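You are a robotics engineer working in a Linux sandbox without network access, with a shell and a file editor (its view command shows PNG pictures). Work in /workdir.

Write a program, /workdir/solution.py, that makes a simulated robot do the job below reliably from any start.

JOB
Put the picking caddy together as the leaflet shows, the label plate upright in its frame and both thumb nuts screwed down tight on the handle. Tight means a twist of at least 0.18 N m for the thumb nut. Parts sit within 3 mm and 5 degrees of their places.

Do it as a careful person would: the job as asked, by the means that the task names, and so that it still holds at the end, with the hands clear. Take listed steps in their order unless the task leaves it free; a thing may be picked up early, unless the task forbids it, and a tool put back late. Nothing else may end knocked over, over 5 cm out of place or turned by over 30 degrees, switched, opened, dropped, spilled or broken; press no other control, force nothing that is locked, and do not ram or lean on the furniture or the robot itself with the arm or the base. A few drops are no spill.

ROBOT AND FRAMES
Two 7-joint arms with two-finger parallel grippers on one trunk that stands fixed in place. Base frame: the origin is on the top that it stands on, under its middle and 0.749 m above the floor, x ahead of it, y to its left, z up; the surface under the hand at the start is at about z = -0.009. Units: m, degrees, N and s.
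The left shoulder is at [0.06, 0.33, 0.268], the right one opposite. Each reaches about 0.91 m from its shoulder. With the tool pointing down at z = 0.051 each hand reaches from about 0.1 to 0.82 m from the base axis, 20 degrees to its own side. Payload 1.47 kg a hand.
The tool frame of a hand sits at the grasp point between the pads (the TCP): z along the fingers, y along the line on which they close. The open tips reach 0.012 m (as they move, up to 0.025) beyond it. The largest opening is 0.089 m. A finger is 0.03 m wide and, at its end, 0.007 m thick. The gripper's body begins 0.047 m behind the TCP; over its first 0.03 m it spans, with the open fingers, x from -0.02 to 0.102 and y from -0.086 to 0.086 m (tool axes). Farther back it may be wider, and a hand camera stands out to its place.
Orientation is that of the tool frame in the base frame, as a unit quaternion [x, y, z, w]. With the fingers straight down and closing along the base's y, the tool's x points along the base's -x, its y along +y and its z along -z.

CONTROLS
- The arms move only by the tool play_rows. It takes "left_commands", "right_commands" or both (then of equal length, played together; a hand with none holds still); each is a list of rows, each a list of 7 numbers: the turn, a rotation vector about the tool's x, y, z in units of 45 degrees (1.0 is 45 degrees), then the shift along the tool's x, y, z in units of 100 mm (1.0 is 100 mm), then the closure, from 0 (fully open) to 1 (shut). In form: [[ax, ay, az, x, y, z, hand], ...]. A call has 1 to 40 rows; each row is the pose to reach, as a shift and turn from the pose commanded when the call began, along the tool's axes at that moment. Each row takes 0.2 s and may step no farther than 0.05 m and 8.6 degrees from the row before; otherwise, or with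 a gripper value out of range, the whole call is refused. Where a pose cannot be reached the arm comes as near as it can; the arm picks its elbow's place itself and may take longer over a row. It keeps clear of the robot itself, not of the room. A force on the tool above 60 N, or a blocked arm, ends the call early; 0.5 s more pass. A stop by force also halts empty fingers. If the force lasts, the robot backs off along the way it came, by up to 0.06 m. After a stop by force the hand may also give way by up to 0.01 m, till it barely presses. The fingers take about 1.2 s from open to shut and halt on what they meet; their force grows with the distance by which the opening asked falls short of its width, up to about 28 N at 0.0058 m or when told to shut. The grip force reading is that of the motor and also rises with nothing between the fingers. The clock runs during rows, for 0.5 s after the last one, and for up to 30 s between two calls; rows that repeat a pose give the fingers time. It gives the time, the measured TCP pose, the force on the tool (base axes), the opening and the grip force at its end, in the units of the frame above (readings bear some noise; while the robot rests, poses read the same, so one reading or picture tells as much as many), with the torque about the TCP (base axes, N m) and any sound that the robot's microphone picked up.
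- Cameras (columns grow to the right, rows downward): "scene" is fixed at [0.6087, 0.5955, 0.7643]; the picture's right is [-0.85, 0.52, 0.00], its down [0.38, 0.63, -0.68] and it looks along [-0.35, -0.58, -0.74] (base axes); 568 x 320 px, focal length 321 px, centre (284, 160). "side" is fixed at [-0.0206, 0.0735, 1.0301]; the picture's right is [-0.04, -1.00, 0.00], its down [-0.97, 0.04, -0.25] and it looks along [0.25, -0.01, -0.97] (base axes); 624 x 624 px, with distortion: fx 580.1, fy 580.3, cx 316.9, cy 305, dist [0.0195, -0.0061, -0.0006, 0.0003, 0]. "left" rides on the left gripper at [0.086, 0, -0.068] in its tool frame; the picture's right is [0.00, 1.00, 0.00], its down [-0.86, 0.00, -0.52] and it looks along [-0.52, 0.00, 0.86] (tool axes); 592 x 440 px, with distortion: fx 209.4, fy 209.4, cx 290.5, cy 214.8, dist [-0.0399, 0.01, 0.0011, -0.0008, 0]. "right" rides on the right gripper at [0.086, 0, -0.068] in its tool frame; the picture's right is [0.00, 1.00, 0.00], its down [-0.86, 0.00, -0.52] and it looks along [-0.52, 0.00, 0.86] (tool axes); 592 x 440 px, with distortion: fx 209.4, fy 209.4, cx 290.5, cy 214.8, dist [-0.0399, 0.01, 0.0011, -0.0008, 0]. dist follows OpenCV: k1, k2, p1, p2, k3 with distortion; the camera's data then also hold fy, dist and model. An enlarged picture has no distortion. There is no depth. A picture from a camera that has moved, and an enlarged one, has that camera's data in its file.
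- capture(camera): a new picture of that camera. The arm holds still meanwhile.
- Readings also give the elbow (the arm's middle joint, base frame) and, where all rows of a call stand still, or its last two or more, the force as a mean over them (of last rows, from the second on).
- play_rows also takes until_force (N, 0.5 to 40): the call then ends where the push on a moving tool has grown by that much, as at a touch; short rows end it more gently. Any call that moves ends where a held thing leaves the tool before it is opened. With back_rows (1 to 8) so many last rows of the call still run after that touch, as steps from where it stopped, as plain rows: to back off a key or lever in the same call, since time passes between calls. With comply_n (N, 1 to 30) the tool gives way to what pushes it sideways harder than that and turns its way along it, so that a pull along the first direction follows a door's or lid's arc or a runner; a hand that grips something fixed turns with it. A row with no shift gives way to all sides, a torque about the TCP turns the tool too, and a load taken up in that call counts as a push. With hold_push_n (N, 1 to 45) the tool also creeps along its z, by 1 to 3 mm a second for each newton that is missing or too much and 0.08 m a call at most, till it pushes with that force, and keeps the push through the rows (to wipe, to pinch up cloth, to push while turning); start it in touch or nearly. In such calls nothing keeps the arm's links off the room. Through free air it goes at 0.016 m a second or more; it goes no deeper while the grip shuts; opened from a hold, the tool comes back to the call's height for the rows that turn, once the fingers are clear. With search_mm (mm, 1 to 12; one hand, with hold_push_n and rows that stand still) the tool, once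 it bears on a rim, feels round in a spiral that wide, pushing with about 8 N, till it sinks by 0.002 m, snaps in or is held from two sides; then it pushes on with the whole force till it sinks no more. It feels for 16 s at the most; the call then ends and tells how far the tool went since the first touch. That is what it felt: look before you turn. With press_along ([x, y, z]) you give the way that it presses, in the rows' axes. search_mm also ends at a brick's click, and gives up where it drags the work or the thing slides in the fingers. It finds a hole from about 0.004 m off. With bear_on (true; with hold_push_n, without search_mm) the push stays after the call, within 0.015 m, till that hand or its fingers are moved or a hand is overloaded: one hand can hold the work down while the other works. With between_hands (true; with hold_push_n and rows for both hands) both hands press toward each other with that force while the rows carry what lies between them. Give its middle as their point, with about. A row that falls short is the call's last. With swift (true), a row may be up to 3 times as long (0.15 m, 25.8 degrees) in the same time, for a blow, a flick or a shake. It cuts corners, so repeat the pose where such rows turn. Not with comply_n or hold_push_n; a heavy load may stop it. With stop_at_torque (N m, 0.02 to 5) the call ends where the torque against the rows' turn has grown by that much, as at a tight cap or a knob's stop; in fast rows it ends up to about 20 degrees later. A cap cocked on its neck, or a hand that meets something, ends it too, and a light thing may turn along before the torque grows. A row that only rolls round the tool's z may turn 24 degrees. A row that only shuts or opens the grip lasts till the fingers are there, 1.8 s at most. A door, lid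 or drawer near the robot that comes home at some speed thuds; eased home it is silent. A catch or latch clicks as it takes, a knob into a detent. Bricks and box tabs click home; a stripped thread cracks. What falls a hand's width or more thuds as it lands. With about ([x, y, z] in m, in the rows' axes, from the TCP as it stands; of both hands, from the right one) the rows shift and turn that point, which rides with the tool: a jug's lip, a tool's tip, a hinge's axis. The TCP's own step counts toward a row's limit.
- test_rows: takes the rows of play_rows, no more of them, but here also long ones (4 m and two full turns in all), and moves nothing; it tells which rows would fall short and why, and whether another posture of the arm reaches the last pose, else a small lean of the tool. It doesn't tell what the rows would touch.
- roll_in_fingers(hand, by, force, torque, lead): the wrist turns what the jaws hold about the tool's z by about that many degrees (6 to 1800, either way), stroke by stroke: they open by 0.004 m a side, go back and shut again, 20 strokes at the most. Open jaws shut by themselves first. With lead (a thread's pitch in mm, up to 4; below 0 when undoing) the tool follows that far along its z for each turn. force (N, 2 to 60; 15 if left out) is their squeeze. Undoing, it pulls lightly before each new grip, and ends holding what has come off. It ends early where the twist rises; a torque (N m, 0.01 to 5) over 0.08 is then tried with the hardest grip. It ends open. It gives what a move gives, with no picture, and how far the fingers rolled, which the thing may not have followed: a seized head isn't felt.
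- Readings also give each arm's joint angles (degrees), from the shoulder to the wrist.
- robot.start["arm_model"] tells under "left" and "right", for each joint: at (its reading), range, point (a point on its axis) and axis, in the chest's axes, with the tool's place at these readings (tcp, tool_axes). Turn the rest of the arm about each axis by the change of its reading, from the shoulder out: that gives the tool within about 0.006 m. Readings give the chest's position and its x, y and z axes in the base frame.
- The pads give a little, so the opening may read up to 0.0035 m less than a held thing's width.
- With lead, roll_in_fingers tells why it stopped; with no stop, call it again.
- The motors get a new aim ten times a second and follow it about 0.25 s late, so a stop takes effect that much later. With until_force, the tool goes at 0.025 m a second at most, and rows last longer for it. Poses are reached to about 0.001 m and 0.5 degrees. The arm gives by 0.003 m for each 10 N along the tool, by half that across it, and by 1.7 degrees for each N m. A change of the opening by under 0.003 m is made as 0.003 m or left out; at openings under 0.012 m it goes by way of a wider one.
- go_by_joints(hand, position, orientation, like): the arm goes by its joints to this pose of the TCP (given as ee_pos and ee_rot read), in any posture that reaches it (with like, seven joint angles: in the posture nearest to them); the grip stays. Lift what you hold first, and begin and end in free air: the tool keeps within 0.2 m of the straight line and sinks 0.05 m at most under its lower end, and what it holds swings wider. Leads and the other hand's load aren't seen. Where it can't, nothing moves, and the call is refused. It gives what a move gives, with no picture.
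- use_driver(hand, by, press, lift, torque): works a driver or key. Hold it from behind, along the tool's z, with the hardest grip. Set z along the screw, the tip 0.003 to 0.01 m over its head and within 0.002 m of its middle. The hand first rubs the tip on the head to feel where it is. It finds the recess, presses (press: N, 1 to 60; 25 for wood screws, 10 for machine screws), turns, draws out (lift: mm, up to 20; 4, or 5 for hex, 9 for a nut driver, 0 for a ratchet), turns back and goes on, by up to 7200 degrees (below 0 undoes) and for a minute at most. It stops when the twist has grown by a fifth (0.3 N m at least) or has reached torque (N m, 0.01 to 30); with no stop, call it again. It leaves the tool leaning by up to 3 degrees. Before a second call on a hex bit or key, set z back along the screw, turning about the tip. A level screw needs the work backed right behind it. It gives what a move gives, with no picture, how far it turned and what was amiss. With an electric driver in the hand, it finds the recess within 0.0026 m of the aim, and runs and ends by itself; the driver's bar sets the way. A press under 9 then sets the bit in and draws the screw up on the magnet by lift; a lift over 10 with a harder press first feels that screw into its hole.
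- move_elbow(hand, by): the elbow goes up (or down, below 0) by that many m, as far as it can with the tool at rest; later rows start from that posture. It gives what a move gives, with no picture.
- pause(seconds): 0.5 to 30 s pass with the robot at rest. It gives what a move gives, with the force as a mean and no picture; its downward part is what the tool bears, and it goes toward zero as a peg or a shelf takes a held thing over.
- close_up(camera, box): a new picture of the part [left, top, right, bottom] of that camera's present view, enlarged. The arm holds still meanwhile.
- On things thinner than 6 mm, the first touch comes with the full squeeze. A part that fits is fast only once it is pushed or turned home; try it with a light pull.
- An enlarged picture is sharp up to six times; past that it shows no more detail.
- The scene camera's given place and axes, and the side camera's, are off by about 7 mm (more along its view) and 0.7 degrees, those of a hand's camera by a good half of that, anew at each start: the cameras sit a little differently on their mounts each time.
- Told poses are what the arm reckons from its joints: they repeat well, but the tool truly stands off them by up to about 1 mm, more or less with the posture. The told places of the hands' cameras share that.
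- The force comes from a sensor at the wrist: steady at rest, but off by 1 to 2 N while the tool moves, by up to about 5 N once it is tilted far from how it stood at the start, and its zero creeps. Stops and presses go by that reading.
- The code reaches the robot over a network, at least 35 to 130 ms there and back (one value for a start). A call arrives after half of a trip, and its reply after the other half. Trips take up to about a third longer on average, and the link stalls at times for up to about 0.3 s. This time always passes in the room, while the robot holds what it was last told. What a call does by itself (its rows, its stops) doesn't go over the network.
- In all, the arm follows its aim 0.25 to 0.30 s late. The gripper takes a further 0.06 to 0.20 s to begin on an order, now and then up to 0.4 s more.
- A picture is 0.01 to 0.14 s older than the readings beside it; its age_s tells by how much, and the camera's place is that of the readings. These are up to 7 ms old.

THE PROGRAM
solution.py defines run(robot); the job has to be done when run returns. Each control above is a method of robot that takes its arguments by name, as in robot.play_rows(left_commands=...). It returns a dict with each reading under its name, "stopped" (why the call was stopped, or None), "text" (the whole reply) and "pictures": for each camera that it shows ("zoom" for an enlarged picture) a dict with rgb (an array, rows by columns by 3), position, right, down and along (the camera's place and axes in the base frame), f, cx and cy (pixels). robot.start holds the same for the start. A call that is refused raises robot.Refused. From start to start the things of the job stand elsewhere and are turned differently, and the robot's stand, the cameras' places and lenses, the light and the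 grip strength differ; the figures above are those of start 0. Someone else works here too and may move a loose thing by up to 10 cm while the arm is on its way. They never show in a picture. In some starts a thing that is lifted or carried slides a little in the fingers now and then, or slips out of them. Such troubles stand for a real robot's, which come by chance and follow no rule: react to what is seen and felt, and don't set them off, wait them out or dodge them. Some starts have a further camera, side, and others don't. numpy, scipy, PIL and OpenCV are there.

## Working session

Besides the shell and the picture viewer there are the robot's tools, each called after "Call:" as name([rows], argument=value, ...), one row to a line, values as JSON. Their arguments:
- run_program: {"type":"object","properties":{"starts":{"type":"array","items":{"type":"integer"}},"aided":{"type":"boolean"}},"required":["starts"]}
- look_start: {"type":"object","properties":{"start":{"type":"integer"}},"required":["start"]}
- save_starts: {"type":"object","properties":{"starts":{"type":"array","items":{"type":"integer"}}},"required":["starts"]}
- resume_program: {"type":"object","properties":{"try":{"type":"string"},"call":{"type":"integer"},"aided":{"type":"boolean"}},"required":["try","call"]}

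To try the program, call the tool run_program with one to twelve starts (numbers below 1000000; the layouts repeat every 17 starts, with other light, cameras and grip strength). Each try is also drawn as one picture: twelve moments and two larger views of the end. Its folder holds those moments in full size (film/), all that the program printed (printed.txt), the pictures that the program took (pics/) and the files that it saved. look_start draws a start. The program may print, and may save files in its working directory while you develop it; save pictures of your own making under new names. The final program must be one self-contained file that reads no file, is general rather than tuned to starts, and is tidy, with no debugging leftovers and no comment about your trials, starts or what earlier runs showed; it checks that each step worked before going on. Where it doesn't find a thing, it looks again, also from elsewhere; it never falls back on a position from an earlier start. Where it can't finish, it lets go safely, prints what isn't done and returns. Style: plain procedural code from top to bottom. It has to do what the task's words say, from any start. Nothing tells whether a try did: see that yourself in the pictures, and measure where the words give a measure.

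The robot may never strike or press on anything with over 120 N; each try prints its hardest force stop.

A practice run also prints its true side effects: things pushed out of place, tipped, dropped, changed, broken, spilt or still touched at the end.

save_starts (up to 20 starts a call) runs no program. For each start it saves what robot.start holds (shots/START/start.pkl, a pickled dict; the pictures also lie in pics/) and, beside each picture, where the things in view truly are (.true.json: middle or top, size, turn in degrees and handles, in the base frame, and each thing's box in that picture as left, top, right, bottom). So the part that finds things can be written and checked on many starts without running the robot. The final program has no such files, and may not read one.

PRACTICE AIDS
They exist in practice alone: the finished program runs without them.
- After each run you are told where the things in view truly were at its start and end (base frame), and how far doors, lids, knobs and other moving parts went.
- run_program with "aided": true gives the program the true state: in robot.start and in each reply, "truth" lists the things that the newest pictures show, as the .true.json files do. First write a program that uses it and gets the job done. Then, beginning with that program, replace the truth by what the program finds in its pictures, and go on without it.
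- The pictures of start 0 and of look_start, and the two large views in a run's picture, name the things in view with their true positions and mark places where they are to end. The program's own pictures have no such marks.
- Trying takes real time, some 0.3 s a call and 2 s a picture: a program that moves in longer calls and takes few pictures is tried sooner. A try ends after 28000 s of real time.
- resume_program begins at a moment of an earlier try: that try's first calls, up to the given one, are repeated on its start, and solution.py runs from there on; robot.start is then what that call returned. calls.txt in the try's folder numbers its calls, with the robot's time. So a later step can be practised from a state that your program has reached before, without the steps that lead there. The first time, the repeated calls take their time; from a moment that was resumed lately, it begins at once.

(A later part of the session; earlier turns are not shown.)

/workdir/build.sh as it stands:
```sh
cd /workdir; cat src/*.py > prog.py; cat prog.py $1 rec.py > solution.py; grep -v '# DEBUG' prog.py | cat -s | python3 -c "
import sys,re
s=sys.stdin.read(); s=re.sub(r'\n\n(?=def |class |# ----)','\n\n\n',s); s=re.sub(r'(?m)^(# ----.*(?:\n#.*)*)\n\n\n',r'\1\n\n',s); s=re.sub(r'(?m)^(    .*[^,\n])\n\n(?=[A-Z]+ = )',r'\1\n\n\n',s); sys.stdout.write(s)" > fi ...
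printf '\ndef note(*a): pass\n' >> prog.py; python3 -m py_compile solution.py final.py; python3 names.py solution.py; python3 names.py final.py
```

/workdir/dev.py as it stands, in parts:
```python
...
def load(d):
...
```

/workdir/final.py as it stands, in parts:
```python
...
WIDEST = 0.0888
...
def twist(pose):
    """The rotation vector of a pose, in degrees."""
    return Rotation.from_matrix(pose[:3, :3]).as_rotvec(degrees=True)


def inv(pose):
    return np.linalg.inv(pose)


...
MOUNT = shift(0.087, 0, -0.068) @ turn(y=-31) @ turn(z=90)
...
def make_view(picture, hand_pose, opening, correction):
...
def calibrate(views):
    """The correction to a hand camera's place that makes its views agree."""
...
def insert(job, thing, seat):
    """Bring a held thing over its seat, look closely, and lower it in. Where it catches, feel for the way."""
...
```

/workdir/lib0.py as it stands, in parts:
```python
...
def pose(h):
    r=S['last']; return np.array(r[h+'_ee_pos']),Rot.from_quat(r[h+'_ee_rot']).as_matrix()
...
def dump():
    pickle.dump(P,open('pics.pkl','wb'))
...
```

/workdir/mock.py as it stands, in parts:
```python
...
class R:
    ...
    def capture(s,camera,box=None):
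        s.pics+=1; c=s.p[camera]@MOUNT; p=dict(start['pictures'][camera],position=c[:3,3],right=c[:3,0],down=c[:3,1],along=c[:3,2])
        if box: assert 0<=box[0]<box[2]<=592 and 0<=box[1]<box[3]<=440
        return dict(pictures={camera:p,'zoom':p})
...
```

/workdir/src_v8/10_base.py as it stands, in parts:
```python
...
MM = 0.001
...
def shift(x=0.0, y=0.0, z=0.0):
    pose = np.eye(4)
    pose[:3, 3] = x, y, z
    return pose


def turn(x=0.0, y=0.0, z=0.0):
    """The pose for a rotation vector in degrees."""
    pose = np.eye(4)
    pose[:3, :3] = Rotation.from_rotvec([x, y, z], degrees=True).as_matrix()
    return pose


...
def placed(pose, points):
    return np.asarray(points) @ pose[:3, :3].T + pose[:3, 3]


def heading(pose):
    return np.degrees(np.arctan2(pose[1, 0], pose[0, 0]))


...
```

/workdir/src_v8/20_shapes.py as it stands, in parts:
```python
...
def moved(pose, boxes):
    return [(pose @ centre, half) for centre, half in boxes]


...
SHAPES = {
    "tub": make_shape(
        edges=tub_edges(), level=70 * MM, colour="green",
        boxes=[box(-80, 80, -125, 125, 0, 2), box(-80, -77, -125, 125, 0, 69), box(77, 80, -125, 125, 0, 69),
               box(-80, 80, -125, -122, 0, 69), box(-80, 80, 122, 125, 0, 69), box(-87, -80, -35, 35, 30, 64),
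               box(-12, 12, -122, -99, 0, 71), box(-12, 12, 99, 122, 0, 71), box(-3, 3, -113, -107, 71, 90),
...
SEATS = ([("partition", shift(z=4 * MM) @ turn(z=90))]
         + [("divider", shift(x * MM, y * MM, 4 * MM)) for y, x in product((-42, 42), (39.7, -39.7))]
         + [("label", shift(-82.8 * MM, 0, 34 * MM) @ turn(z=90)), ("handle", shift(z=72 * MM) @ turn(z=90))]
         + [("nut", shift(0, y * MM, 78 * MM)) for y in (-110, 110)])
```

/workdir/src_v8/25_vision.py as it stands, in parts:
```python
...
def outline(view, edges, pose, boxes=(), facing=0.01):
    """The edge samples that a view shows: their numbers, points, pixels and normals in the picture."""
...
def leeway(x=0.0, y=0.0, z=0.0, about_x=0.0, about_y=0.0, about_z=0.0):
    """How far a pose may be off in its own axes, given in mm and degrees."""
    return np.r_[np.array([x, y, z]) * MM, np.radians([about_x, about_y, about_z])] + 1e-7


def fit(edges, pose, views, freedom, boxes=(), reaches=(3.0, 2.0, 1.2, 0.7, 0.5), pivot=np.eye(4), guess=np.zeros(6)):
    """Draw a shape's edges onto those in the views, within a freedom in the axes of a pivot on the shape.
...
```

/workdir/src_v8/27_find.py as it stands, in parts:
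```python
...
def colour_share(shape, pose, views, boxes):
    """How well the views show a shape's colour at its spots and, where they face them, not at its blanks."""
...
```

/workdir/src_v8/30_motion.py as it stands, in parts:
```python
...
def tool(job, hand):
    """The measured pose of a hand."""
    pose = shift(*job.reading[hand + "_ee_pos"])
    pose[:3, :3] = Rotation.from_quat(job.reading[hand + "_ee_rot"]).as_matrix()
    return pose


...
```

```bash
cd /workdir/runs/033_start70 && sed -n 345,470p calls.txt | awk '{printf "%s %s %s | ", $1,$2,$4}'; echo; ls pics | grep png | awk '{printf "%s ", $1}' | cut -c1-3000; cat /workdir/rec.py
```

```text
345 502.3 play_rows | 346 504.8 play_rows | 347 506.8 play_rows | 348 507.9 play_rows | 349 508.1 test_rows | 350 511.9 play_rows | 351 512.0 close_up | 352 512.2 close_up | 353 512.5 close_up | 354 516.0 play_rows | 355 521.6 play_rows | 356 523.9 play_rows | 357 525.3 play_rows | 358 525.5 close_up | 359 525.6 test_rows | 360 527.1 play_rows | 361 527.2 close_up | 362 528.7 play_rows | 363 530.4 test_rows | 364 530.5 test_rows | 365 530.6 test_rows | 366 530.8 test_rows | 367 532.0 play_rows | 368 532.1 close_up | 369 532.3 test_rows | 370 533.7 play_rows | 371 534.1 close_up | 372 535.6 play_rows | 373 538.1 play_rows | 374 540.1 play_rows | 375 604.0 roll_in_fingers | 376 666.2 roll_in_fingers | 377 701.3 roll_in_fingers | 378 703.2 play_rows | 379 704.6 play_rows | 380 704.8 close_up | 381 704.9 test_rows | 382 706.4 play_rows | 383 706.5 close_up | 384 708.0 play_rows | 385 709.6 test_rows | 386 709.8 test_rows | 387 709.9 test_rows | 388 710.0 test_rows | 389 711.3 play_rows | 390 711.4 close_up | 391 711.6 test_rows | 392 713.0 play_rows | 393 713.2 close_up | 394 714.6 play_rows | 395 717.1 play_rows | 396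 719.4 play_rows | 397 731.1 roll_in_fingers | 398 733.0 play_rows | 399 734.4 play_rows | 400 734.7 close_up | 401 734.8 test_rows | 402 736.3 play_rows | 403 736.4 close_up | 404 737.9 play_rows | 405 739.4 test_rows | 406 739.6 test_rows | 407 739.7 test_rows | 408 739.9 test_rows | 409 742.1 play_rows | 410 745.7 play_rows | 411 745.8 close_up | 412 746.0 test_rows | 413 747.4 play_rows | 414 747.6 close_up | 415 749.0 play_rows | 416 751.5 play_rows | 417 753.6 play_rows | 418 754.6 play_rows | 419 754.8 test_rows | 420 761.7 play_rows | 421 761.9 close_up | 422 762.0 close_up | 423 762.1 close_up | 424 762.5 close_up | 425 766.0 play_rows | 426 771.6 play_rows | 427 773.1 play_rows | 428 790.3 play_rows | 429 792.0 play_rows | 430 793.4 play_rows | 431 793.5 close_up | 432 793.7 test_rows | 433 795.1 play_rows | 434 795.3 close_up | 435 796.7 play_rows | 436 800.4 play_rows | 437 800.5 test_rows | 438 802.6 play_rows | 439 802.7 close_up | 440 802.9 test_rows | 441 806.7 play_rows | 442 806.9 close_up | 443 807.0 test_rows | 444 815.1 play_rows | 445 815.2 close_up | 446 815.4 test_rows | 447 818.8 play_rows | 448 818.9 close_up | 449 829.2 move_elbow | 450 829.3 test_rows | 451 832.4 play_rows | 452 832.5 close_up | 453 832.6 test_rows | 454 836.5 play_rows | 455 836.6 close_up | 456 836.8 test_rows | 457 843.9 play_rows | 458 844.0 close_up | 459 844.1 test_rows | 460 846.8 play_rows | 461 846.9 close_up | 462 848.5 test_rows | 463 851.6 play_rows | 464 851.7 close_up | 465 851.9 test_rows | 466 854.9 play_rows | 467 855.0 close_up | 468 855.2 test_rows | 469 861.9 play_rows | 470 862.0 close_up | 
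000_left.png 000_right.png 000_scene.png 000_side.png 012_left.png 016_left.png 019_left.png 023_left.png 026_left.png 030_left.png 033_left.png 037_left.png 040_left.png 048_right.png 052_right.png 055_right.png 059_right.png 062_right.png 066_right.png 069_right.png 073_right.png 076_right.png 090_zoom.png 091_zoom.png 094_zoom.png 095_zoom.png 1002_zoom.png 1005_zoom.png 103_zoom.png 1049_zoom.png 104_zoom.png 1052_zoom.png 1055_zoom.png 1058_zoom.png 105_zoom.png 1064_zoom.png 1067_zoom.png 106_zoom.png 1070_zoom.png 1073_zoom.png 1076_zoom.png 1079_zoom.png 107_zoom.png 1082_zoom.png 1085_zoom.png 108_zoom.png 109_zoom.png 115_zoom.png 116_zoom.png 119_zoom.png 120_zoom.png 131_zoom.png 134_zoom.png 143_zoom.png 144_zoom.png 145_zoom.png 146_zoom.png 152_zoom.png 155_zoom.png 164_zoom.png 167_zoom.png 175_zoom.png 176_zoom.png 177_zoom.png 178_zoom.png 179_zoom.png 180_zoom.png 185_zoom.png 188_zoom.png 196_zoom.png 200_zoom.png 207_zoom.png 208_zoom.png 209_zoom.png 210_zoom.png 216_zoom.png 219_zoom.png 228_zoom.png 231_zoom.png 239_zoom.png 240_zoom.png 241_zoom.png 242_zoom.png 243_zoom.png 244_zoom.png 248_zoom.png 251_zoom.png 260_zoom.png 263_zoom.png 271_zoom.png 272_zoom.png 273_zoom.png 274_zoom.png 275_zoom.png 279_zoom.png 282_zoom.png 292_zoom.png 293_zoom.png 296_zoom.png 297_zoom.png 308_zoom.png 311_zoom.png 314_zoom.png 317_zoom.png 321_zoom.png 324_zoom.png 327_zoom.png 330_zoom.png 339_zoom.png 340_zoom.png 343_zoom.png 344_zoom.png 351_zoom.png 352_zoom.png 353_zoom.png 354_zoom.png 355_zoom.png 356_zoom.png 357_zoom.png 358_zoom.png 363_zoom.png 364_zoom.png 367_zoom.png 368_zoom.png 378_zoom.png 381_zoom.png 388_zoom.png 389_zoom.png 390_zoom.png 396_zoom.png 399_zoom.png 406_zoom.png 409_zoom.png 421_zoom.png 424_zoom.png 431_zoom.png 434_zoom.png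 441_zoom.png 444_zoom.png 453_zoom.png 456_zoom.png 463_zoom.png 464_zoom.png 465_zoom.png 466_zoom.png 474_zoom.png 477_zoom.png 482_zoom.png 485_zoom.png 488_zoom.png 491_zoom.png 496_zoom.png 499_zoom.png 502_zoom.png 505_zoom.png 508_zoom.png 511_zoom.png 514_zoom.png 517_zoom.png 521_zoom.png 524_zoom.png 527_zoom.png 530_zoom.png 534_zoom.png 537_zoom.png 540_zoom.png 543_zoom.png 546_zoom.png 550_zoom.png 554_zoom.png 557_zoom.png 560_zoom.png 563_zoom.png 566_zoom.png 569_zoom.png 575_zoom.png 581_zoom.png 584_zoom.png 587_zoom.png 591_zoom.png 594_zoom.png 597_zoom.png 600_zoom.png 604_zoom.png 607_zoom.png 610_zoom.png 613_zoom.png 616_zoom.png 619_zoom.png 622_zoom.png 625_zoom.png 629_zoom.png 632_zoom.png 635_zoom.png 638_zoom.png 641_zoom.png 644_zoom.png 647_zoom.png 650_zoom.png 654_zoom.png 657_zoom.png 660_zoom.png 673_zoom.png 677_zoom.png 680_zoom.png 683_zoom.png 686_zoom.png 690_zoom.png 693_zoom.png 697_zoom.png 703_zoom.png 708_zoom.png 716_zoom.png 719_zoom.png 722_zoom.png 726_zoom.png 739_zoom.png 751_zoom.png 754_zoom.png 762_zoom.png 765_zoom.png 768_zoom.png 771_zoom.png 776_zoom.png 779_zoom.png 782_zoom.png 785_zoom.png 788_zoom.png 792_zoom.pn


NOTES = []
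def note(*a): pass
_run = run
def run(robot):
    import pickle, sys, traceback
    log = []
    def strip(r):
        r = dict(r); r['pictures'] = {k: {a: b for a, b in v.items() if a != 'rgb'} for k, v in r['pictures'].items()}; return r
    class Rec:
        start = robot.start; Refused = robot.Refused
        def __getattr__(self, name):
            def call(**k):
                try: r = getattr(robot, name)(**k)
                except robot.Refused as e:
                    log.append((name, k, str(e))); raise
                log.append((name, k, strip(r))); return r
            return call
    class Out:
        f = open('log.txt', 'w'); new = True
        def write(self, s):
            if self.new: self.f.write('[%d] ' % len(log))
            self.f.write(s); self.new = s.endswith('\n')
        def flush(self): self.f.flush()
    global note
    def note(*a): NOTES.append((len(log),) + a); return len(log)
    old, sys.stdout = sys.stdout, Out()
    try: _run(Rec())
    except Exception: print(traceback.format_exc()[-900:].rstrip() + ' CRASH')
    finally:
        sys.stdout.flush(); sys.stdout = old
        pickle.dump(NOTES, open('notes.pkl', 'wb'))
        pickle.dump((strip(robot.start), log), open('rec.pkl', 'wb'))
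        print(''.join(open('log.txt').readlines()[-1:])[:100])
```

```bash
cd /workdir/runs/033_start70 && python3 - <<'E'
from PIL import Image, ImageDraw
names=[453,456,463,464,465,466,474,477,388,389,390,396]
W,H=480,360
im=Image.new('RGB',(W*4,H*3))
for k,n in enumerate(names):
    a=Image.open(f'pics/{n:03d}_zoom.png').convert('RGB').resize((W,H)); ImageDraw.Draw(a).text((4,4),str(n),fill='yellow'); im.paste(a,(W*(k%4),H*(k//4)))
im.save('/tmp/m.png')
E
ls pics | grep 466; cat pics/466_zoom.json
```

```text
466_zoom.json
466_zoom.png
{"position": [0.3899, 0.4707, 0.202], "right": [0.8816, -0.4719, 0.0027], "down": [-0.4049, -0.7536, 0.5179], "along": [-0.2423, -0.4577, -0.8554], "f": 608.2, "cx": 306.0, "cy": 82.0, "age_s": 0.045}
```

View /tmp/m.png

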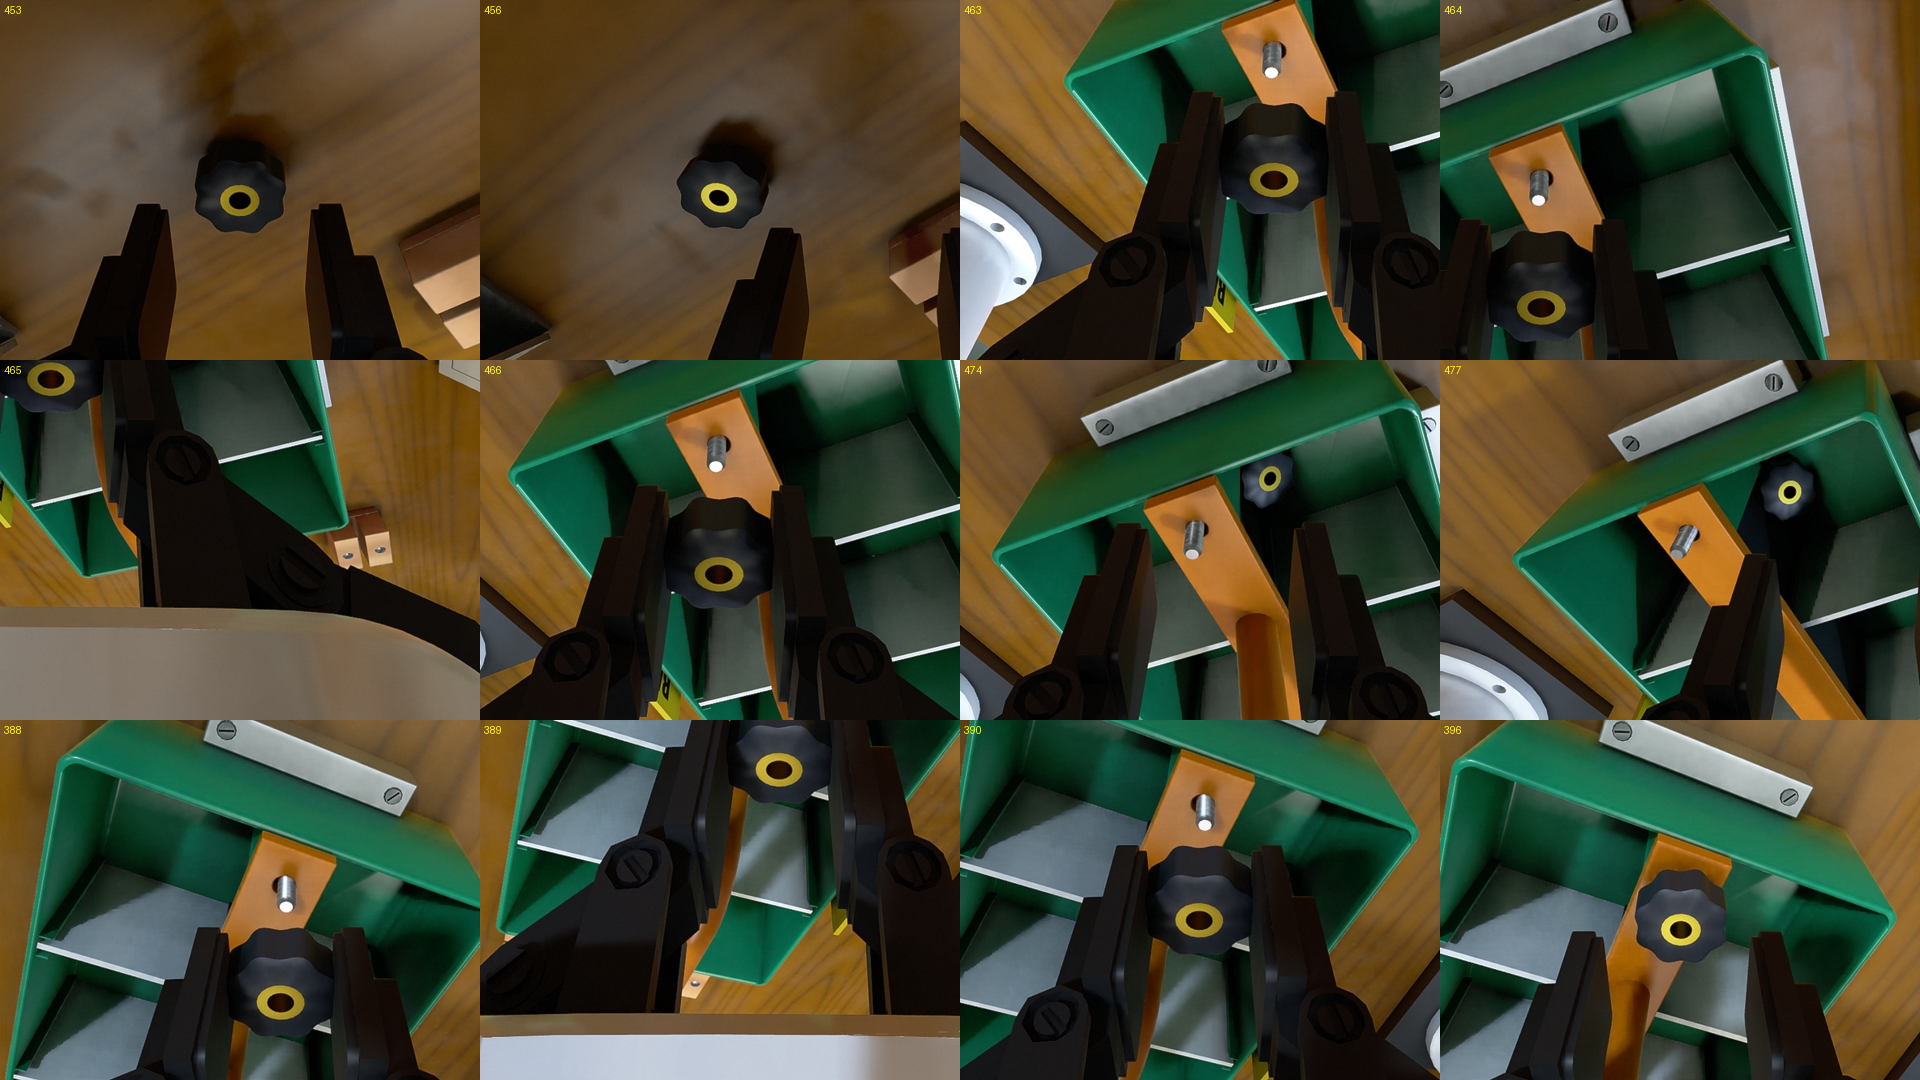

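```bash
cd /workdir && cat > solution.py <<'E'
def run(robot):
    s = robot.start
    print(s["text"][:1500])
    r = robot.close_up(camera="left", box=[190, 140, 390, 290])
    for t in r.get("truth", []):
        if any(w in str(t)[:60] for w in ("nut", "tub", "handle")): print(str(t)[:500])
    r = robot.close_up(camera="scene", box=[200, 100, 400, 250])
    r = robot.capture(camera="scene")
E
```

```text
(no output)
```

Call:
resume_program(try="033_start70", call=426, aided=true)

```text
start 70: the program ran to its end; ended at 772 s after 3 calls; force stops 0; side effects: caddy nut1 is still touched; picture: runs/034_start70/film.png
truly, at the start (base frame, m): long partition middle [0.406, 0.0, 0.029], turned -96.0 degrees; short divider middle [0.431, 0.621, 0.028], turned -6.0 degrees; short divider middle [0.425, 0.571, 0.028], turned -6.0 degrees; short divider middle [0.42, 0.522, 0.028], turned -6.0 degrees; short divider middle [0.415, 0.472, 0.028], turned -6.0 degrees; label plate middle [0.311, 0.538, 0.021], turned -96.0 degrees; carry handle middle [0.195, -0.114, 0.023], turned 21.0 degrees; thumb nut middle [0.488, 0.043, -0.001], turned 23.0 degrees; thumb nut middle [0.583, 0.007, -0.001], turned -76.0 degrees; caddy tub middle [0.331, 0.285, 0.036], turned -96.0 degrees; leaflet middle [0.614, 0.359, 0.124], turned -98.0 degrees
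truly, at the end (base frame, m): long partition middle [0.334, 0.285, 0.028], turned -96.0 degrees; short divider middle [0.299, 0.331, 0.027], turned -6.0 degrees; short divider middle [0.377, 0.323, 0.027], turned -6.0 degrees; short divider middle [0.291, 0.247, 0.027], turned -5.0 degrees; short divider middle [0.369, 0.239, 0.027], turned -5.0 degrees; label plate middle [0.252, 0.294, 0.05], turned 84.0 degrees; carry handle middle [0.335, 0.285, 0.095], turned 84.0 degrees; thumb nut middle [0.351, 0.394, 0.089], turned 128.0 degrees; thumb nut middle [0.323, 0.175, 0.077], turned -117.0 degrees; caddy tub middle [0.331, 0.285, 0.036], turned -96.0 degrees; leaflet middle [0.614, 0.359, 0.124], turned -98.0 degrees
clock: 771.6
left_ee_pos: [0.3519, 0.3949, 0.1074]
left_ee_rot: [0.862, 0.507, 0.002, 0.001]
left_force: [-1.0, 1.2, 8.3]
left_mean force: [-1.26, -1.22, 7.85]
left_ft_torque: [0.05, -0.01, -0.02]
left_width: 0.0265
left_grip_force: 27.3
left_joint angles: [8.9, -24.0, -23.2, 160.5, -13.7, 42.4, 58.6]
left_elbow: [-0.011, 0.3619, 0.555]
right_ee_pos: [0.1894, -0.6872, 0.3204]
right_ee_rot: [0.819, -0.574, 0.0, 0.001]
right_force: [0.1, 0.6, 0.9]
right_mean force: [0.14, 0.54, 0.87]
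right_ft_torque: [-0.09, 0.03, -0.01]
right_width: 0.0887
right_grip_force: 0.1
right_joint angles: [-30.9, -23.6, -32.0, 121.0, -12.6, 79.5, 11.7]
right_elbow: [-0.0202, -0.3151, 0.554]
left joints allow a turn about the tool's z of: [270.0, -170.0]
chest position: [-0.0001, 0.0, 0.268]
chest axes: [[1.0, 0.0, 0.0001], [0.0, 1.0, 0.0001], [-0.0001, -0.0001, 1.0]]
{'name': 'carry handle', 'centre': [0.335, 0.285, 0.095], 'size': [0.248, 0.026, 0.064], 'yaw': 84.0, 'tilt': 0, 'foot_top_z': [0.063, 0.127]}
{'name': 'thumb nut', 'centre': [0.351, 0.394, 0.089], 'size': [0.029, 0.029, 0.016], 'yaw': 128.0, 'tilt': 0, 'foot_top_z': [0.081, 0.097]}
{'name': 'thumb nut', 'centre': [0.323, 0.175, 0.077], 'size': [0.029, 0.029, 0.016], 'yaw': -117.0, 'tilt': 0, 'foot_top_z': [0.069, 0.085]}
{'name': 'caddy tub', 'centre': [0.331, 0.285, 0.036], 'size': [0.25, 0.168, 0.09], 'yaw': -96.0, 'tilt': 0, 'foot_top_z': [-0.009, 0.081]}
```

Call:
resume_program(try="033_start70", call=428, aided=true)

```text
start 70: the program ran to its end; ended at 791 s after 3 calls; force stops 0; side effects: caddy nut1 is still touched; picture: runs/035_start70/film.png
truly, at the start (base frame, m): long partition middle [0.406, 0.0, 0.029], turned -96.0 degrees; short divider middle [0.431, 0.621, 0.028], turned -6.0 degrees; short divider middle [0.425, 0.571, 0.028], turned -6.0 degrees; short divider middle [0.42, 0.522, 0.028], turned -6.0 degrees; short divider middle [0.415, 0.472, 0.028], turned -6.0 degrees; label plate middle [0.311, 0.538, 0.021], turned -96.0 degrees; carry handle middle [0.195, -0.114, 0.023], turned 21.0 degrees; thumb nut middle [0.488, 0.043, -0.001], turned 23.0 degrees; thumb nut middle [0.583, 0.007, -0.001], turned -76.0 degrees; caddy tub middle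 [0.331, 0.285, 0.036], turned -96.0 degrees; leaflet middle [0.614, 0.359, 0.124], turned -98.0 degrees
truly, at the end (base frame, m): long partition middle [0.335, 0.284, 0.028], turned -95.0 degrees; short divider middle [0.299, 0.33, 0.027], turned -5.0 degrees; short divider middle [0.377, 0.323, 0.027], turned -5.0 degrees; short divider middle [0.292, 0.246, 0.027], turned -5.0 degrees; short divider middle [0.37, 0.238, 0.027], turned -5.0 degrees; label plate middle [0.253, 0.292, 0.05], turned 85.0 degrees; carry handle middle [0.336, 0.284, 0.095], turned 85.0 degrees; thumb nut middle [0.361, 0.401, 0.077], turned 129.0 degrees; thumb nut middle [0.325, 0.174, 0.077], turned -116.0 degrees; caddy tub middle [0.331, 0.284, 0.036], turned -95.0 degrees; leaflet middle [0.614, 0.359, 0.124], turned -98.0 degrees
clock: 790.3
left_ee_pos: [0.3617, 0.4015, 0.0952]
left_ee_rot: [0.86, 0.51, -0.004, 0.0]
left_force: [-0.8, -0.1, 1.0]
left_mean force: [0.12, 0.01, 7.7]
left_ft_torque: [0.01, -0.07, -0.01]
left_width: 0.0265
left_grip_force: 27.3
left_joint angles: [8.6, -18.7, -23.5, 158.8, -11.4, 39.4, 56.5]
left_elbow: [0.015, 0.3579, 0.561]
right_ee_pos: [0.1894, -0.6872, 0.3205]
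right_ee_rot: [0.819, -0.574, 0.0, 0.001]
right_force: [0.2, 0.6, 0.9]
right_mean force: [0.17, 0.59, 0.91]
right_ft_torque: [-0.09, 0.04, -0.01]
right_width: 0.0887
right_grip_force: 0.1
right_joint angles: [-30.9, -23.6, -32.0, 121.0, -12.6, 79.5, 11.7]
right_elbow: [-0.0202, -0.3151, 0.554]
left joints allow a turn about the tool's z of: [270.0, -130.0]
the left tool went since the first touch: [0.0087, 0.0063, -0.0121]
chest position: [-0.0001, 0.0, 0.268]
chest axes: [[1.0, 0.0, 0.0], [0.0, 1.0, 0.0], [0.0, 0.0, 1.0]]
stopped in row 25 (left hand): it sank and bears again, or is held from two sides; the commanded pose is now the measured one
{'name': 'carry handle', 'centre': [0.336, 0.284, 0.095], 'size': [0.248, 0.026, 0.064], 'yaw': 85.0, 'tilt': 0, 'foot_top_z': [0.063, 0.127]}
{'name': 'thumb nut', 'centre': [0.361, 0.401, 0.077], 'size': [0.029, 0.029, 0.016], 'yaw': 129.0, 'tilt': 1, 'foot_top_z': [0.069, 0.085]}
{'name': 'thumb nut', 'centre': [0.325, 0.174, 0.077], 'size': [0.029, 0.029, 0.016], 'yaw': -116.0, 'tilt': 0, 'foot_top_z': [0.069, 0.085]}
{'name': 'caddy tub', 'centre': [0.331, 0.284, 0.036], 'size': [0.25, 0.168, 0.09], 'yaw': -95.0, 'tilt': 0, 'foot_top_z': [-0.009, 0.081]}
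```

```bash
cd /workdir && cat dev.py | head -60; cat > u1.py <<'E'
import os; os.environ['OMP_NUM_THREADS']='1'
import sys, json, glob, pickle
import numpy as np
from PIL import Image
sys.path.insert(0,'/workdir')
from final import *
def pic(run,name):
    p=json.load(open(f'runs/{run}/pics/{name}.json')); p['rgb']=np.array(Image.open(f'runs/{run}/pics/{name}.png').convert('RGB'))
    for k in ('position','right','down','along','dist'):
        if k in p: p[k]=np.array(p[k])
    return p
def view(run,name,opening,corr):
    p=pic(run,name); v=make_view(p,np.eye(4),opening,np.eye(4)); v.tool=v.pose@inv(MOUNT); v.pose=v.pose@corr; return v
if __name__=='__main__':
    run='033_start70'
    names=sorted(os.path.basename(f)[:-4] for f in glob.glob(f'runs/{run}/pics/0*_left.png'))[1:]
    vs=[view(run,n,WIDEST,np.eye(4)) for n in names]
    corr=calibrate(vs); pickle.dump(corr,open('/tmp/corr70.pkl','wb')); print(corr[:3,3]*1e3,twist(corr))
    print(json.load(open(f'runs/{run}/pics/463_zoom.json')), json.load(open(f'runs/{run}/pics/012_left.json')))
E
python3 u1.py
```

```text
import sys,pickle,glob,os,time,importlib
import numpy as np, cv2
from PIL import Image
os.system('sh /workdir/build.sh')
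import prog; from prog import *
from orth import sheet
np.set_printoptions(suppress=True,linewidth=200,precision=4)
def load(d):
    start,log=pickle.load(open(d+'/rec.pkl','rb'))
    files=sorted((f for f in glob.glob(d+'/pics/*.png') if not os.path.basename(f).startswith('000_')),key=lambda f:int(os.path.basename(f).split('_')[0])); k=0
    for name,a,r in log:
        if isinstance(r,dict):
            for c,p in r['pictures'].items(): p['file']=files[k]; k+=1
    for c,p in start['pictures'].items():
        p['file']=d+'/pics/000_%s.png'%c
        if os.path.exists(p['file']): p['rgb']=np.array(Image.open(p['file']).convert('RGB'))
    return start,log
def pic(p):
    p=dict(p); p['rgb']=np.array(Image.open(p['file']).convert('RGB')); return p
def raw_views(d,corr=None,calls=None):
    start,log=load(d); job=SimpleNamespace(reading=start); out=[]
    for n,(name,a,r) in enumerate(log):
        if not isinstance(r,dict): continue
        if 'left_ee_pos' in r: job.reading=r
        for c,p in r['pictures'].items():
            h=a['camera']
            if calls is not None and n+1 not in calls: continue
            v=make_view(pic(p),tool(job,h),job.reading[h+'_width'],np.eye(4) if corr is None else corr[h]); v.hand=h; v.call=n+1; v.truth=r.get('truth'); out.append(v)
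    return out
def draw(v,items,scale=1,boxes=(),gain=1.3):
    im=cv2.resize((255*(v.rgb/255)**(1/gain)).astype(np.uint8),None,fx=scale,fy=scale,interpolation=cv2.INTER_CUBIC)
    for k,(e,T) in enumerate(items):
        if isinstance(e,str): e=SHAPES[e].edges
        for p in outline(v,e,T,boxes)[2]: cv2.circle(im,tuple(np.round(((p+.5)*scale-.5)*16).astype(int).tolist()),20,[(255,0,255),(0,255,255),(255,0,0)][k%3],-1,cv2.LINE_AA,4)
    cv2.putText(im,str(getattr(v,'call','')),(4,14),0,0.5,(255,255,255),1)
    return im
NAMES={'caddy tub':'tub','long partition':'partition','short divider':'divider','label plate':'label','carry handle':'handle','thumb nut':'nut','leaflet':'leaflet'}
def truth(s):
    import json; out={}
    for f in glob.glob('/workdir/shots/%d/pics/*.true.json'%(s%17)):
        for t in json.load(open(f))['things']:
            n=NAMES[t['name']]; T=shift(*t['centre'][:2],t['foot_top_z'][0])@turn(z=t['yaw'])
            if n=='tub': T=T@turn(z=90)@shift(0.0035)
            out[n,tuple(t['centre'])]=T
    res={}
    for (n,_),T in out.items(): res.setdefault(n,[]).append(T)
    if 'tub' not in res: res['tub']=[res['partition'][0]@turn(z=90)@shift(-0.1,0.275,-0.005)]
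    return res
def corr_of(d):
    import re
    L=[l for l in open(d+'/log.txt') if 'marks' in l]; c={}
    for h,l in zip(HANDS,L):
        a,b=[np.array(x.split(),float) for x in re.findall(r'\[([-\d\. ]+)\]',l)[1:]]; c[h]=nudged(np.eye(4),np.r_[a*1e-3,np.radians(b)])
    return c
def refits(d,kinds):
    N=[n for n in pickle.load(open(d+'/notes.pkl','rb')) if n[1]=='refit']; 
    V={v.call:v for v in raw_views(d,corr_of(d),{c for n in N if n[2] in kinds for c in range(n[0]-n[4]+1,n[0]+1)})}
    out=[]
    for k,n in enumerate(N):
        if n[2] in kinds: out.append(SimpleNamespace(call=n[0],kind=n[2],hand=n[3],views=[V[c] for c in range(n[0]-n[4]+1,n[0]+1) if c in V],before=n[5],pose=n[6],tub=n[7],boxes=n[8],prev=N[k-1][2],d=d))
[ 2.41950662  1.1699799  -5.13769453] [ 0.19187339 -0.56520801  0.27145702]
{'position': [0.3897, 0.4707, 0.2019], 'right': [0.8819, -0.4715, 0.0029], 'down': [-0.4046, -0.7537, 0.5179], 'along': [-0.242, -0.4579, -0.8554], 'f': 605.5, 'cx': 398.5, 'cy': 40.6, 'age_s': 0.014} {'position': [0.2508, 0.6194, 0.3997], 'right': [0.3435, -0.9391, 0.0021], 'down': [-0.8768, -0.3198, 0.3592], 'along': [-0.3366, -0.1253, -0.9332], 'f': 209.4, 'cx': 290.5, 'cy': 214.8, 'fy': 209.4, 'dist': [-0.0399, 0.01, 0.0011, -0.0008, 0], 'model': 'radial', 'age_s': 0.043}
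```

```bash
cd /workdir && cat > u2.py <<'E'
from u1 import *
np.set_printoptions(suppress=True,linewidth=200,precision=2)
run='033_start70'; corr=pickle.load(open('/tmp/corr70.pkl','rb'))
true=shift(0.335,0.285,-0.009)@turn(z=-6)
def thing(kind,pose): return SimpleNamespace(kind=kind,shape=SHAPES[kind],pose=pose,lost=False,hand=None)
def draw(v,items,boxes=()):
    im=(255*(v.rgb/255)**(1/1.3)).astype(np.uint8).copy()
    for k,(e,T) in enumerate(items):
        for p in outline(v,e,T,boxes)[2]: cv2.circle(im,tuple(np.round(p*16).astype(int).tolist()),28,[(255,0,255),(0,255,255),(255,0,0)][k%3],-1,cv2.LINE_AA,4)
    return im
if __name__=='__main__':
  for names,n in (([388,389],7),([463,464,465],8)):
    vs=[view(run,f'{k}_zoom',0.0265,corr) for k in names]
    boxes=[b for kind,seat in SEATS[:n] for b in moved(true@seat,SHAPES[kind].boxes)]
    freedom=leeway(2,2,0,0,0,0.5); ch=np.random.default_rng(0); g=np.zeros(6); res=[]
    for k in range(12):
        pose,s=fit(SHAPES['tub'].edges,true,vs,freedom,boxes,guess=g)
        d=inv(true)@pose; sh=colour_share(SHAPES['tub'],pose,vs,boxes)
        print(names[0],k,g[[0,1,5]]*[1e3,1e3,57],'->',d[:2,3]*1e3,round(heading(d),2),'studs',(placed(d,[[0,-.11,0],[0,.11,0]])-[[0,-.11,0],[0,.11,0]])[:,:2].ravel()*1e3,round(s,3),round(sh,3),round(s*(1+sh),3))
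        res.append((s*(1+sh),pose)); g=ch.uniform(-freedom,freedom)
    best=max(res,key=lambda r:r[0])[1]
  Image.fromarray(np.hstack([draw(v,[(SHAPES['tub'].edges,res[0][1]),(SHAPES['tub'].edges,best)],boxes) for v in vs])).save('/tmp/m.png')
E
python3 u2.py
```

```text
388 0 [0. 0. 0.] -> [-0.12 -0.42] 0.55 studs [ 0.94 -0.42 -1.17 -0.43] 0.506 0.938 0.981
388 1 [ 0.55 -0.92  0.41] -> [ 1.88 -0.65] 0.17 studs [ 2.21 -0.65  1.55 -0.65] 0.542 0.941 1.052
388 2 [ 0.43  0.92 -0.49] -> [ 1.56 -0.47] -0.33 studs [ 0.93 -0.46  2.19 -0.47] 0.339 0.941 0.657
388 3 [ 1.43 -1.87  0.04] -> [ 1.88 -0.65] 0.17 studs [ 2.21 -0.65  1.55 -0.65] 0.542 0.941 1.053
388 4 [-0.8  -0.31  0.15] -> [-0.12 -0.42] 0.55 studs [ 0.94 -0.42 -1.17 -0.43] 0.506 0.938 0.981
388 5 [ 0.46 -0.47  0.15] -> [ 0.87 -0.62] -0.08 studs [ 0.71 -0.62  1.03 -0.62] 0.464 0.941 0.9
388 6 [ 0.75 -0.44 -0.19] -> [ 1.75 -0.52] -0.24 studs [ 1.3  -0.52  2.21 -0.52] 0.391 0.941 0.758
388 7 [-0.06  1.56 -0.18] -> [-0.12 -0.42] 0.55 studs [ 0.94 -0.42 -1.17 -0.43] 0.506 0.938 0.981
388 8 [ 0.38 -0.65  0.12] -> [-0.12 -0.42] 0.55 studs [ 0.94 -0.42 -1.17 -0.43] 0.506 0.938 0.981
388 9 [-1.66  1.33 -0.44] -> [-0.12 -0.42] 0.55 studs [ 0.94 -0.42 -1.17 -0.43] 0.507 0.938 0.981
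388 10 [-0.66 -1.4  -0.45] -> [-0.12 -0.42] 0.55 studs [ 0.94 -0.42 -1.17 -0.43] 0.504 0.938 0.977
388 11 [-0.38 -1.21  0.17] -> [-0.12 -0.42] 0.55 studs [ 0.94 -0.42 -1.17 -0.43] 0.507 0.938 0.982
463 0 [0. 0. 0.] -> [ 0.46 -0.75] 0.24 studs [ 0.91 -0.75  0.01 -0.75] 0.559 0.941 1.085
463 1 [ 0.55 -0.92  0.41] -> [ 0.45 -0.75] 0.25 studs [ 0.94 -0.75 -0.04 -0.75] 0.548 0.941 1.063
463 2 [ 0.43  0.92 -0.49] -> [0.18 0.17] -0.62 studs [-1.    0.17  1.37  0.16] 0.315 0.941 0.612
463 3 [ 1.43 -1.87  0.04] -> [ 0.44 -0.75] 0.26 studs [ 0.95 -0.75 -0.06 -0.75] 0.538 0.941 1.045
463 4 [-0.8  -0.31  0.15] -> [ 0.22 -0.79] 0.46 studs [ 1.11 -0.79 -0.67 -0.8 ] 0.518 0.941 1.005
463 5 [ 0.46 -0.47  0.15] -> [ 0.46 -0.75] 0.24 studs [ 0.91 -0.75  0.01 -0.75] 0.559 0.941 1.086
463 6 [ 0.75 -0.44 -0.19] -> [ 0.46 -0.75] 0.24 studs [ 0.91 -0.75  0.01 -0.75] 0.559 0.941 1.086
463 7 [-0.06  1.56 -0.18] -> [0.47 1.36] 0.19 studs [0.84 1.36 0.09 1.35] 0.542 0.941 1.052
463 8 [ 0.38 -0.65  0.12] -> [ 0.46 -0.75] 0.24 studs [ 0.91 -0.75  0.01 -0.75] 0.559 0.941 1.085
463 9 [-1.66  1.33 -0.44] -> [-1.23 -0.83] -0.23 studs [-1.67 -0.83 -0.79 -0.84] 0.486 0.941 0.944
463 10 [-0.66 -1.4  -0.45] -> [ 0.46 -0.75] 0.24 studs [ 0.91 -0.75  0.01 -0.75] 0.559 0.941 1.086
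463 11 [-0.38 -1.21  0.17] -> [ 0.46 -0.75] 0.24 studs [ 0.91 -0.75  0.01 -0.75] 0.559 0.941 1.086
```

View /tmp/m.png

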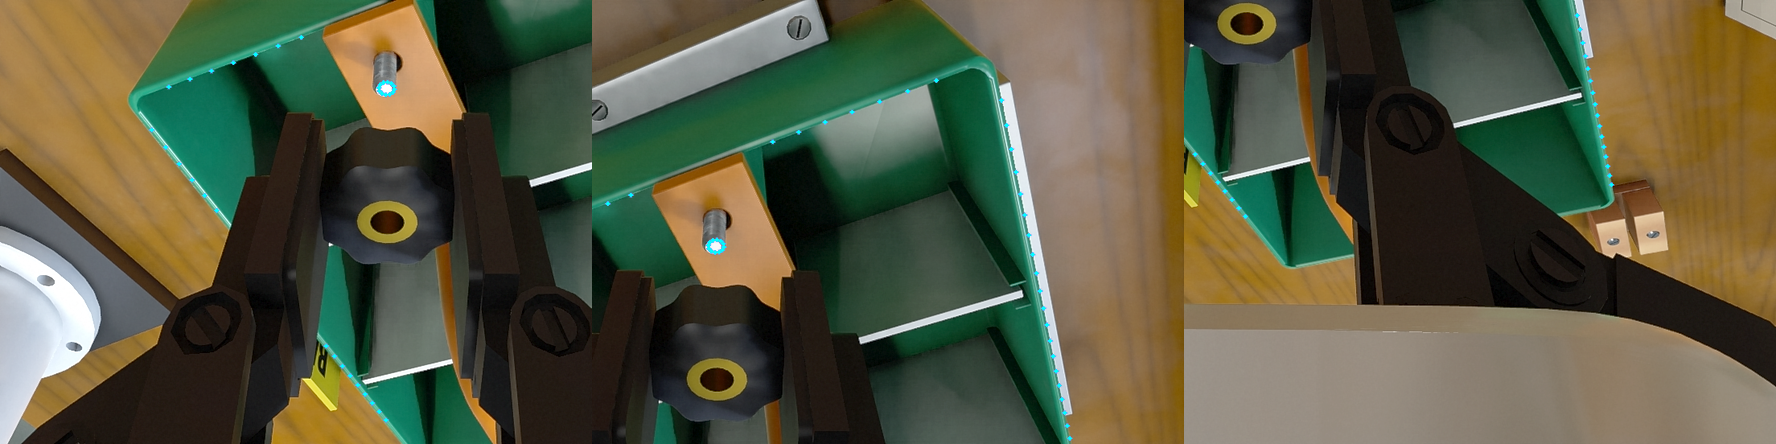

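```bash
cd /workdir && cat > u3.py <<'E'
from u2 import *
vs=[view(run,f'{k}_zoom',0.0265,corr) for k in [463,464,465]]
for start in (true@shift(1.88*MM,-0.65*MM)@turn(z=0.17), true@shift(1.75*MM,-0.5*MM)@turn(z=-0.24), true@shift(1.2*MM,-0.5*MM,0.5*MM)@turn(z=0), true@shift(1.2*MM,-0.5*MM,-0.7*MM)@turn(z=0)):
    boxes=[b for kind,seat in SEATS[:8] for b in moved(start@seat,SHAPES[kind].boxes)]
    freedom=leeway(2,2,0,0,0,0.5); ch=np.random.default_rng(0); g=np.zeros(6); res=[]
    for k in range(4):
        pose,s=fit(SHAPES['tub'].edges,start,vs,freedom,boxes,guess=g)
        d=inv(true)@pose; sh=colour_share(SHAPES['tub'],pose,vs,boxes)
        print(k,g[[0,1,5]]*[1e3,1e3,57],'->',d[:2,3]*1e3,round(heading(d),2),'studs',(placed(d,[[0,-.11,0],[0,.11,0]])-[[0,-.11,0],[0,.11,0]])[:,:2].ravel()*1e3,round(s,3),round(sh,3),round(s*(1+sh),3))
        g=ch.uniform(-freedom,freedom)
for n in (466,474):
    v=view(run,f'{n}_zoom',0.0265,corr); print(n,v.tool[:3,3]*1e3, (inv(true)@v.tool)[:3,3]*1e3)
for n in (390,396,406,421):
    v=view(run,f'{n}_zoom',0.0265,corr); print(n,v.tool[:3,3]*1e3, (inv(true)@v.tool)[:3,3]*1e3)
E
python3 u3.py; grep -n "DEBUG" src/*.py | cut -c1-230
```

```text
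0 [0. 0. 0.] -> [ 0.45 -0.75] 0.27 studs [ 0.96 -0.75 -0.06 -0.75] 0.538 0.941 1.044
1 [ 0.55 -0.92  0.41] -> [ 0.45 -0.75] 0.27 studs [ 0.96 -0.75 -0.07 -0.75] 0.538 0.941 1.044
2 [ 0.43  0.92 -0.49] -> [2.   0.34] -0.55 studs [0.95 0.35 3.06 0.34] 0.263 0.941 0.51
3 [ 1.43 -1.87  0.04] -> [ 2.41 -0.96] -0.35 studs [ 1.74 -0.96  3.08 -0.96] 0.227 0.941 0.44
0 [0. 0. 0.] -> [ 2.12 -0.11] -0.51 studs [ 1.14 -0.1   3.09 -0.11] 0.304 0.941 0.59
1 [ 0.55 -0.92  0.41] -> [ 2.14 -0.12] -0.52 studs [ 1.14 -0.12  3.13 -0.13] 0.312 0.941 0.605
2 [ 0.43  0.92 -0.49] -> [2.02 0.51] -0.56 studs [0.95 0.52 3.09 0.51] 0.264 0.941 0.513
3 [ 1.43 -1.87  0.04] -> [ 2.14 -0.13] -0.51 studs [ 1.16 -0.12  3.13 -0.13] 0.312 0.941 0.606
0 [0. 0. 0.] -> [ 0.16 -0.49] 0.32 studs [ 0.77 -0.49 -0.44 -0.5 ] 0.59 0.941 1.145
1 [ 0.55 -0.92  0.41] -> [ 0.16 -0.49] 0.32 studs [ 0.77 -0.49 -0.44 -0.5 ] 0.589 0.941 1.144
2 [ 0.43  0.92 -0.49] -> [0.6  2.05] -0.65 studs [-0.66  2.06  1.85  2.05] 0.358 0.944 0.697
3 [ 1.43 -1.87  0.04] -> [ 2.74 -0.48] 0.0 studs [ 2.74 -0.48  2.73 -0.48] 0.308 0.941 0.597
0 [0. 0. 0.] -> [ 0.51 -1.19] 0.6 studs [ 1.66 -1.19 -0.64 -1.2 ] 0.512 0.941 0.995
1 [ 0.55 -0.92  0.41] -> [ 0.48 -1.23] 0.62 studs [ 1.68 -1.22 -0.72 -1.23] 0.538 0.941 1.045
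2 [ 0.43  0.92 -0.49] -> [0.74 1.03] 0.2 studs [1.13 1.03 0.34 1.03] 0.564 0.941 1.094
3 [ 1.43 -1.87  0.04] -> [ 1.76 -0.43] -0.6 studs [ 0.61 -0.42  2.92 -0.44] 0.293 0.941 0.568
466 [348.9  393.71 134.29] [  2.46 109.57 143.29]
474 [363.38 401.69 127.02] [ 16.03 119.02 136.02]
390 [324.68 173.87 134.82] [   1.35 -111.6   143.82]
396 [324.56 174.27 134.93] [   1.19 -111.21  143.93]
406 [324.41 174.2  136.84] [   1.05 -111.3   145.84]
421 [323.38 173.65 130.59] [   0.08 -111.95  139.59]
src/25_vision.py:199:    print("marks", len(seen), (errors[:3] * 1e3).round(1), np.degrees(errors[3:6]).round(2))  # DEBUG
src/27_find.py:79:        CANDIDATES.append((pose, 0, support, share))  # DEBUG
src/27_find.py:87:CANDIDATES = []  # DEBUG
src/30_motion.py:51:        if reading["stopped"] and "as much as was asked" not in reading["stopped"] and "it sank" not in reading["stopped"] or not reading["stopped"] and (distance > 3 * MM or angle > 1): print("   play", (readi
src/40_plan.py:93:    if "every row is in reach" not in text: note("reach", hand, len(path), text[:260].replace("\n", " "))  # DEBUG
src/40_plan.py:122:                print("  backoff", len(poses))  # DEBUG
src/40_plan.py:323:                print(" plan", thing.kind, hand, "%s%.1f" % (plan.purpose, plan.cost), to_polar(hand, start).round(2), to_polar(hand, plan.goal @ grasp.pose).round(2), len(ways), grasp.width, (grasp.anchor[:3, 3
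src/40_plan.py:383:            print(" nudge", thing.kind, hand, round(_, 1), to_polar(hand, start).round(2), (end - start)[:2, 3].round(3), on_top)  # DEBUG
src/50_look.py:10:    view = make_view(picture, tool(job, hand), job.reading[hand + "_width"], job.correction[hand]); view.call = note("view"); return view  # DEBUG
src/50_look.py:61:            print("found", kind, pose[:3, 3].round(4), round(heading(pose), 1), "LOST" * (k >= len(poses)))  # DEBUG
src/50_look.py:86:    print("table", round(job.table, 4), np.round([(t.pose[2, 3] - t.shape.foot - job.table) * 1e3 for t in found], 1))  # DEBUG
src/50_look.py:107:    print("  refit", thing.kind, "held" if thing.hand else "", len(views), ((inv(thing.pose @ pivot) @ pose @ pivot)[:3, 3] * 1e3).round(1), twist(inv(thing.pose @ pivot) @ pose @ pivot).round(1), round(support,
src/50_look.py:108:    note("refit", thing.kind, thing.hand, [view.call for view in views], thing.pose, pose, job.tub.pose, boxes, freedom, pivot)  # DEBUG
src/50_look.py:174:        note("search", thing.kind, [view.call for view in views], point, job.table, boxes, job.tub.pose, taken, likely)  # DEBUG
src/50_look.py:175:        print("  search", point.round(2), len(views), [round(m, 2) for m, _ in likely[:3]])  # DEBUG
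src/50_look.py:181:            note("verify", thing.kind, [view.call for view in views], boxes, flips)  # DEBUG
src/50_look.py:182:            print("  verify", (pose @ centre)[:3, 3].round(3), len(views), [round(m, 2) for m, _ in flips[:2]])  # DEBUG
src/50_look.py:188:        print("  located", "(%.2f,%.2f,%.2f)t%.0f/%.2f" % (*(pose @ centre)[:3, 3], np.degrees(np.arccos(pose[2, 2])), merit))  # DEBUG
src/90_run.py:5:def spy(job, hand, thing, what):  # DEBUG
src/90_run.py:6:    if not job.robot.start.get("truth"): return  # DEBUG
src/90_run.py:7:    reply = job.robot.close_up(camera=hand, box=[150, 150, 430, 360] if thing.kind in ("divider", "label") else [230, 200, 350, 290] if thing.kind == "nut" else [70, 30, 510, 360])  # DEBUG
src/90_run.py:8:    names = {'partition': 'long partition', 'divider': 'short divider', 'label': 'label plate', 'handle': 'carry handle', 'nut': 'thumb nut'}  # DEBUG
src/90_run.py:9:    mid = placed(thing.pose, [0, 0, {'partition': 0.0335, 'label': 0.025, 'nut': 0.008}.get(thing.kind, 0.032)])  # DEBUG
src/90_run.py:10:    for t in sorted([t for t in reply.get("truth") or [] if t["name"] == names[thing.kind]], key=lambda t: np.linalg.norm(t["centre"] - mid))[:1]:  # DEBUG
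src/90_run.py:11:        print("  spy", what, (tool(job, hand)[:3, :3].T @ (t["centre"] - mid) * 1e3).round(1), "tilt", t["tilt"], "in tub", (placed(inv(job.tub.pose), t["centre"]) * 1e3).round(1))  # DEBUG
src/90_run.py:36:    print("  gripped", job.reading[hand + "_width"], job.reading[hand + "_force"], (error[:3, 3] * 1e3).round(1))  # DEBUG
src/90_run.py:71:    print("  touch", ((tool(job, hand) - start)[:3, 3] * 1e3).round(1), job.reading[hand + "_force"])  # DEBUG
src/90_run.py:75:    print("  pushed", ((tool(job, hand) - end)[:3, 3] * 1e3).round(1), job.reading[hand + "_force"])  # DEBUG
src/90_run.py:105:    print("  down", ((inv(goal) @ thing.pose)[:3, 3] * 1e3).round(1), job.reading[thing.hand + "_force"], job.reading[thing.hand + "_ft_torque"])  # DEBUG
src/90_run.py:137:    print("  feel" if options else "  press", ((inv(goal) @ thing.pose)[:3, 3] * 1e3).round(1), job.reading[hand + "_force"])  # DEBUG
src/90_run.py:150:        spy(job, hand, thing, "hover")  # DEBUG
src/90_run.py:155:        spy(job, hand, thing, "stuck")  # DEBUG
src/90_run.py:168:        print("  roll", [l for l in job.reading["text"].split("\n") if not l.startswith(("left", "right", "chest", "clock"))])  # DEBUG
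src/90_run.py:220:        spy(job, hand, thing, "in")  # DEBUG
src/90_run.py:234:                print("DONE", thing.kind)  # DEBUG
src/90_run.py:268:    np.set_printoptions(suppress=True, linewidth=200, legacy="1.25")  # DEBUG
```

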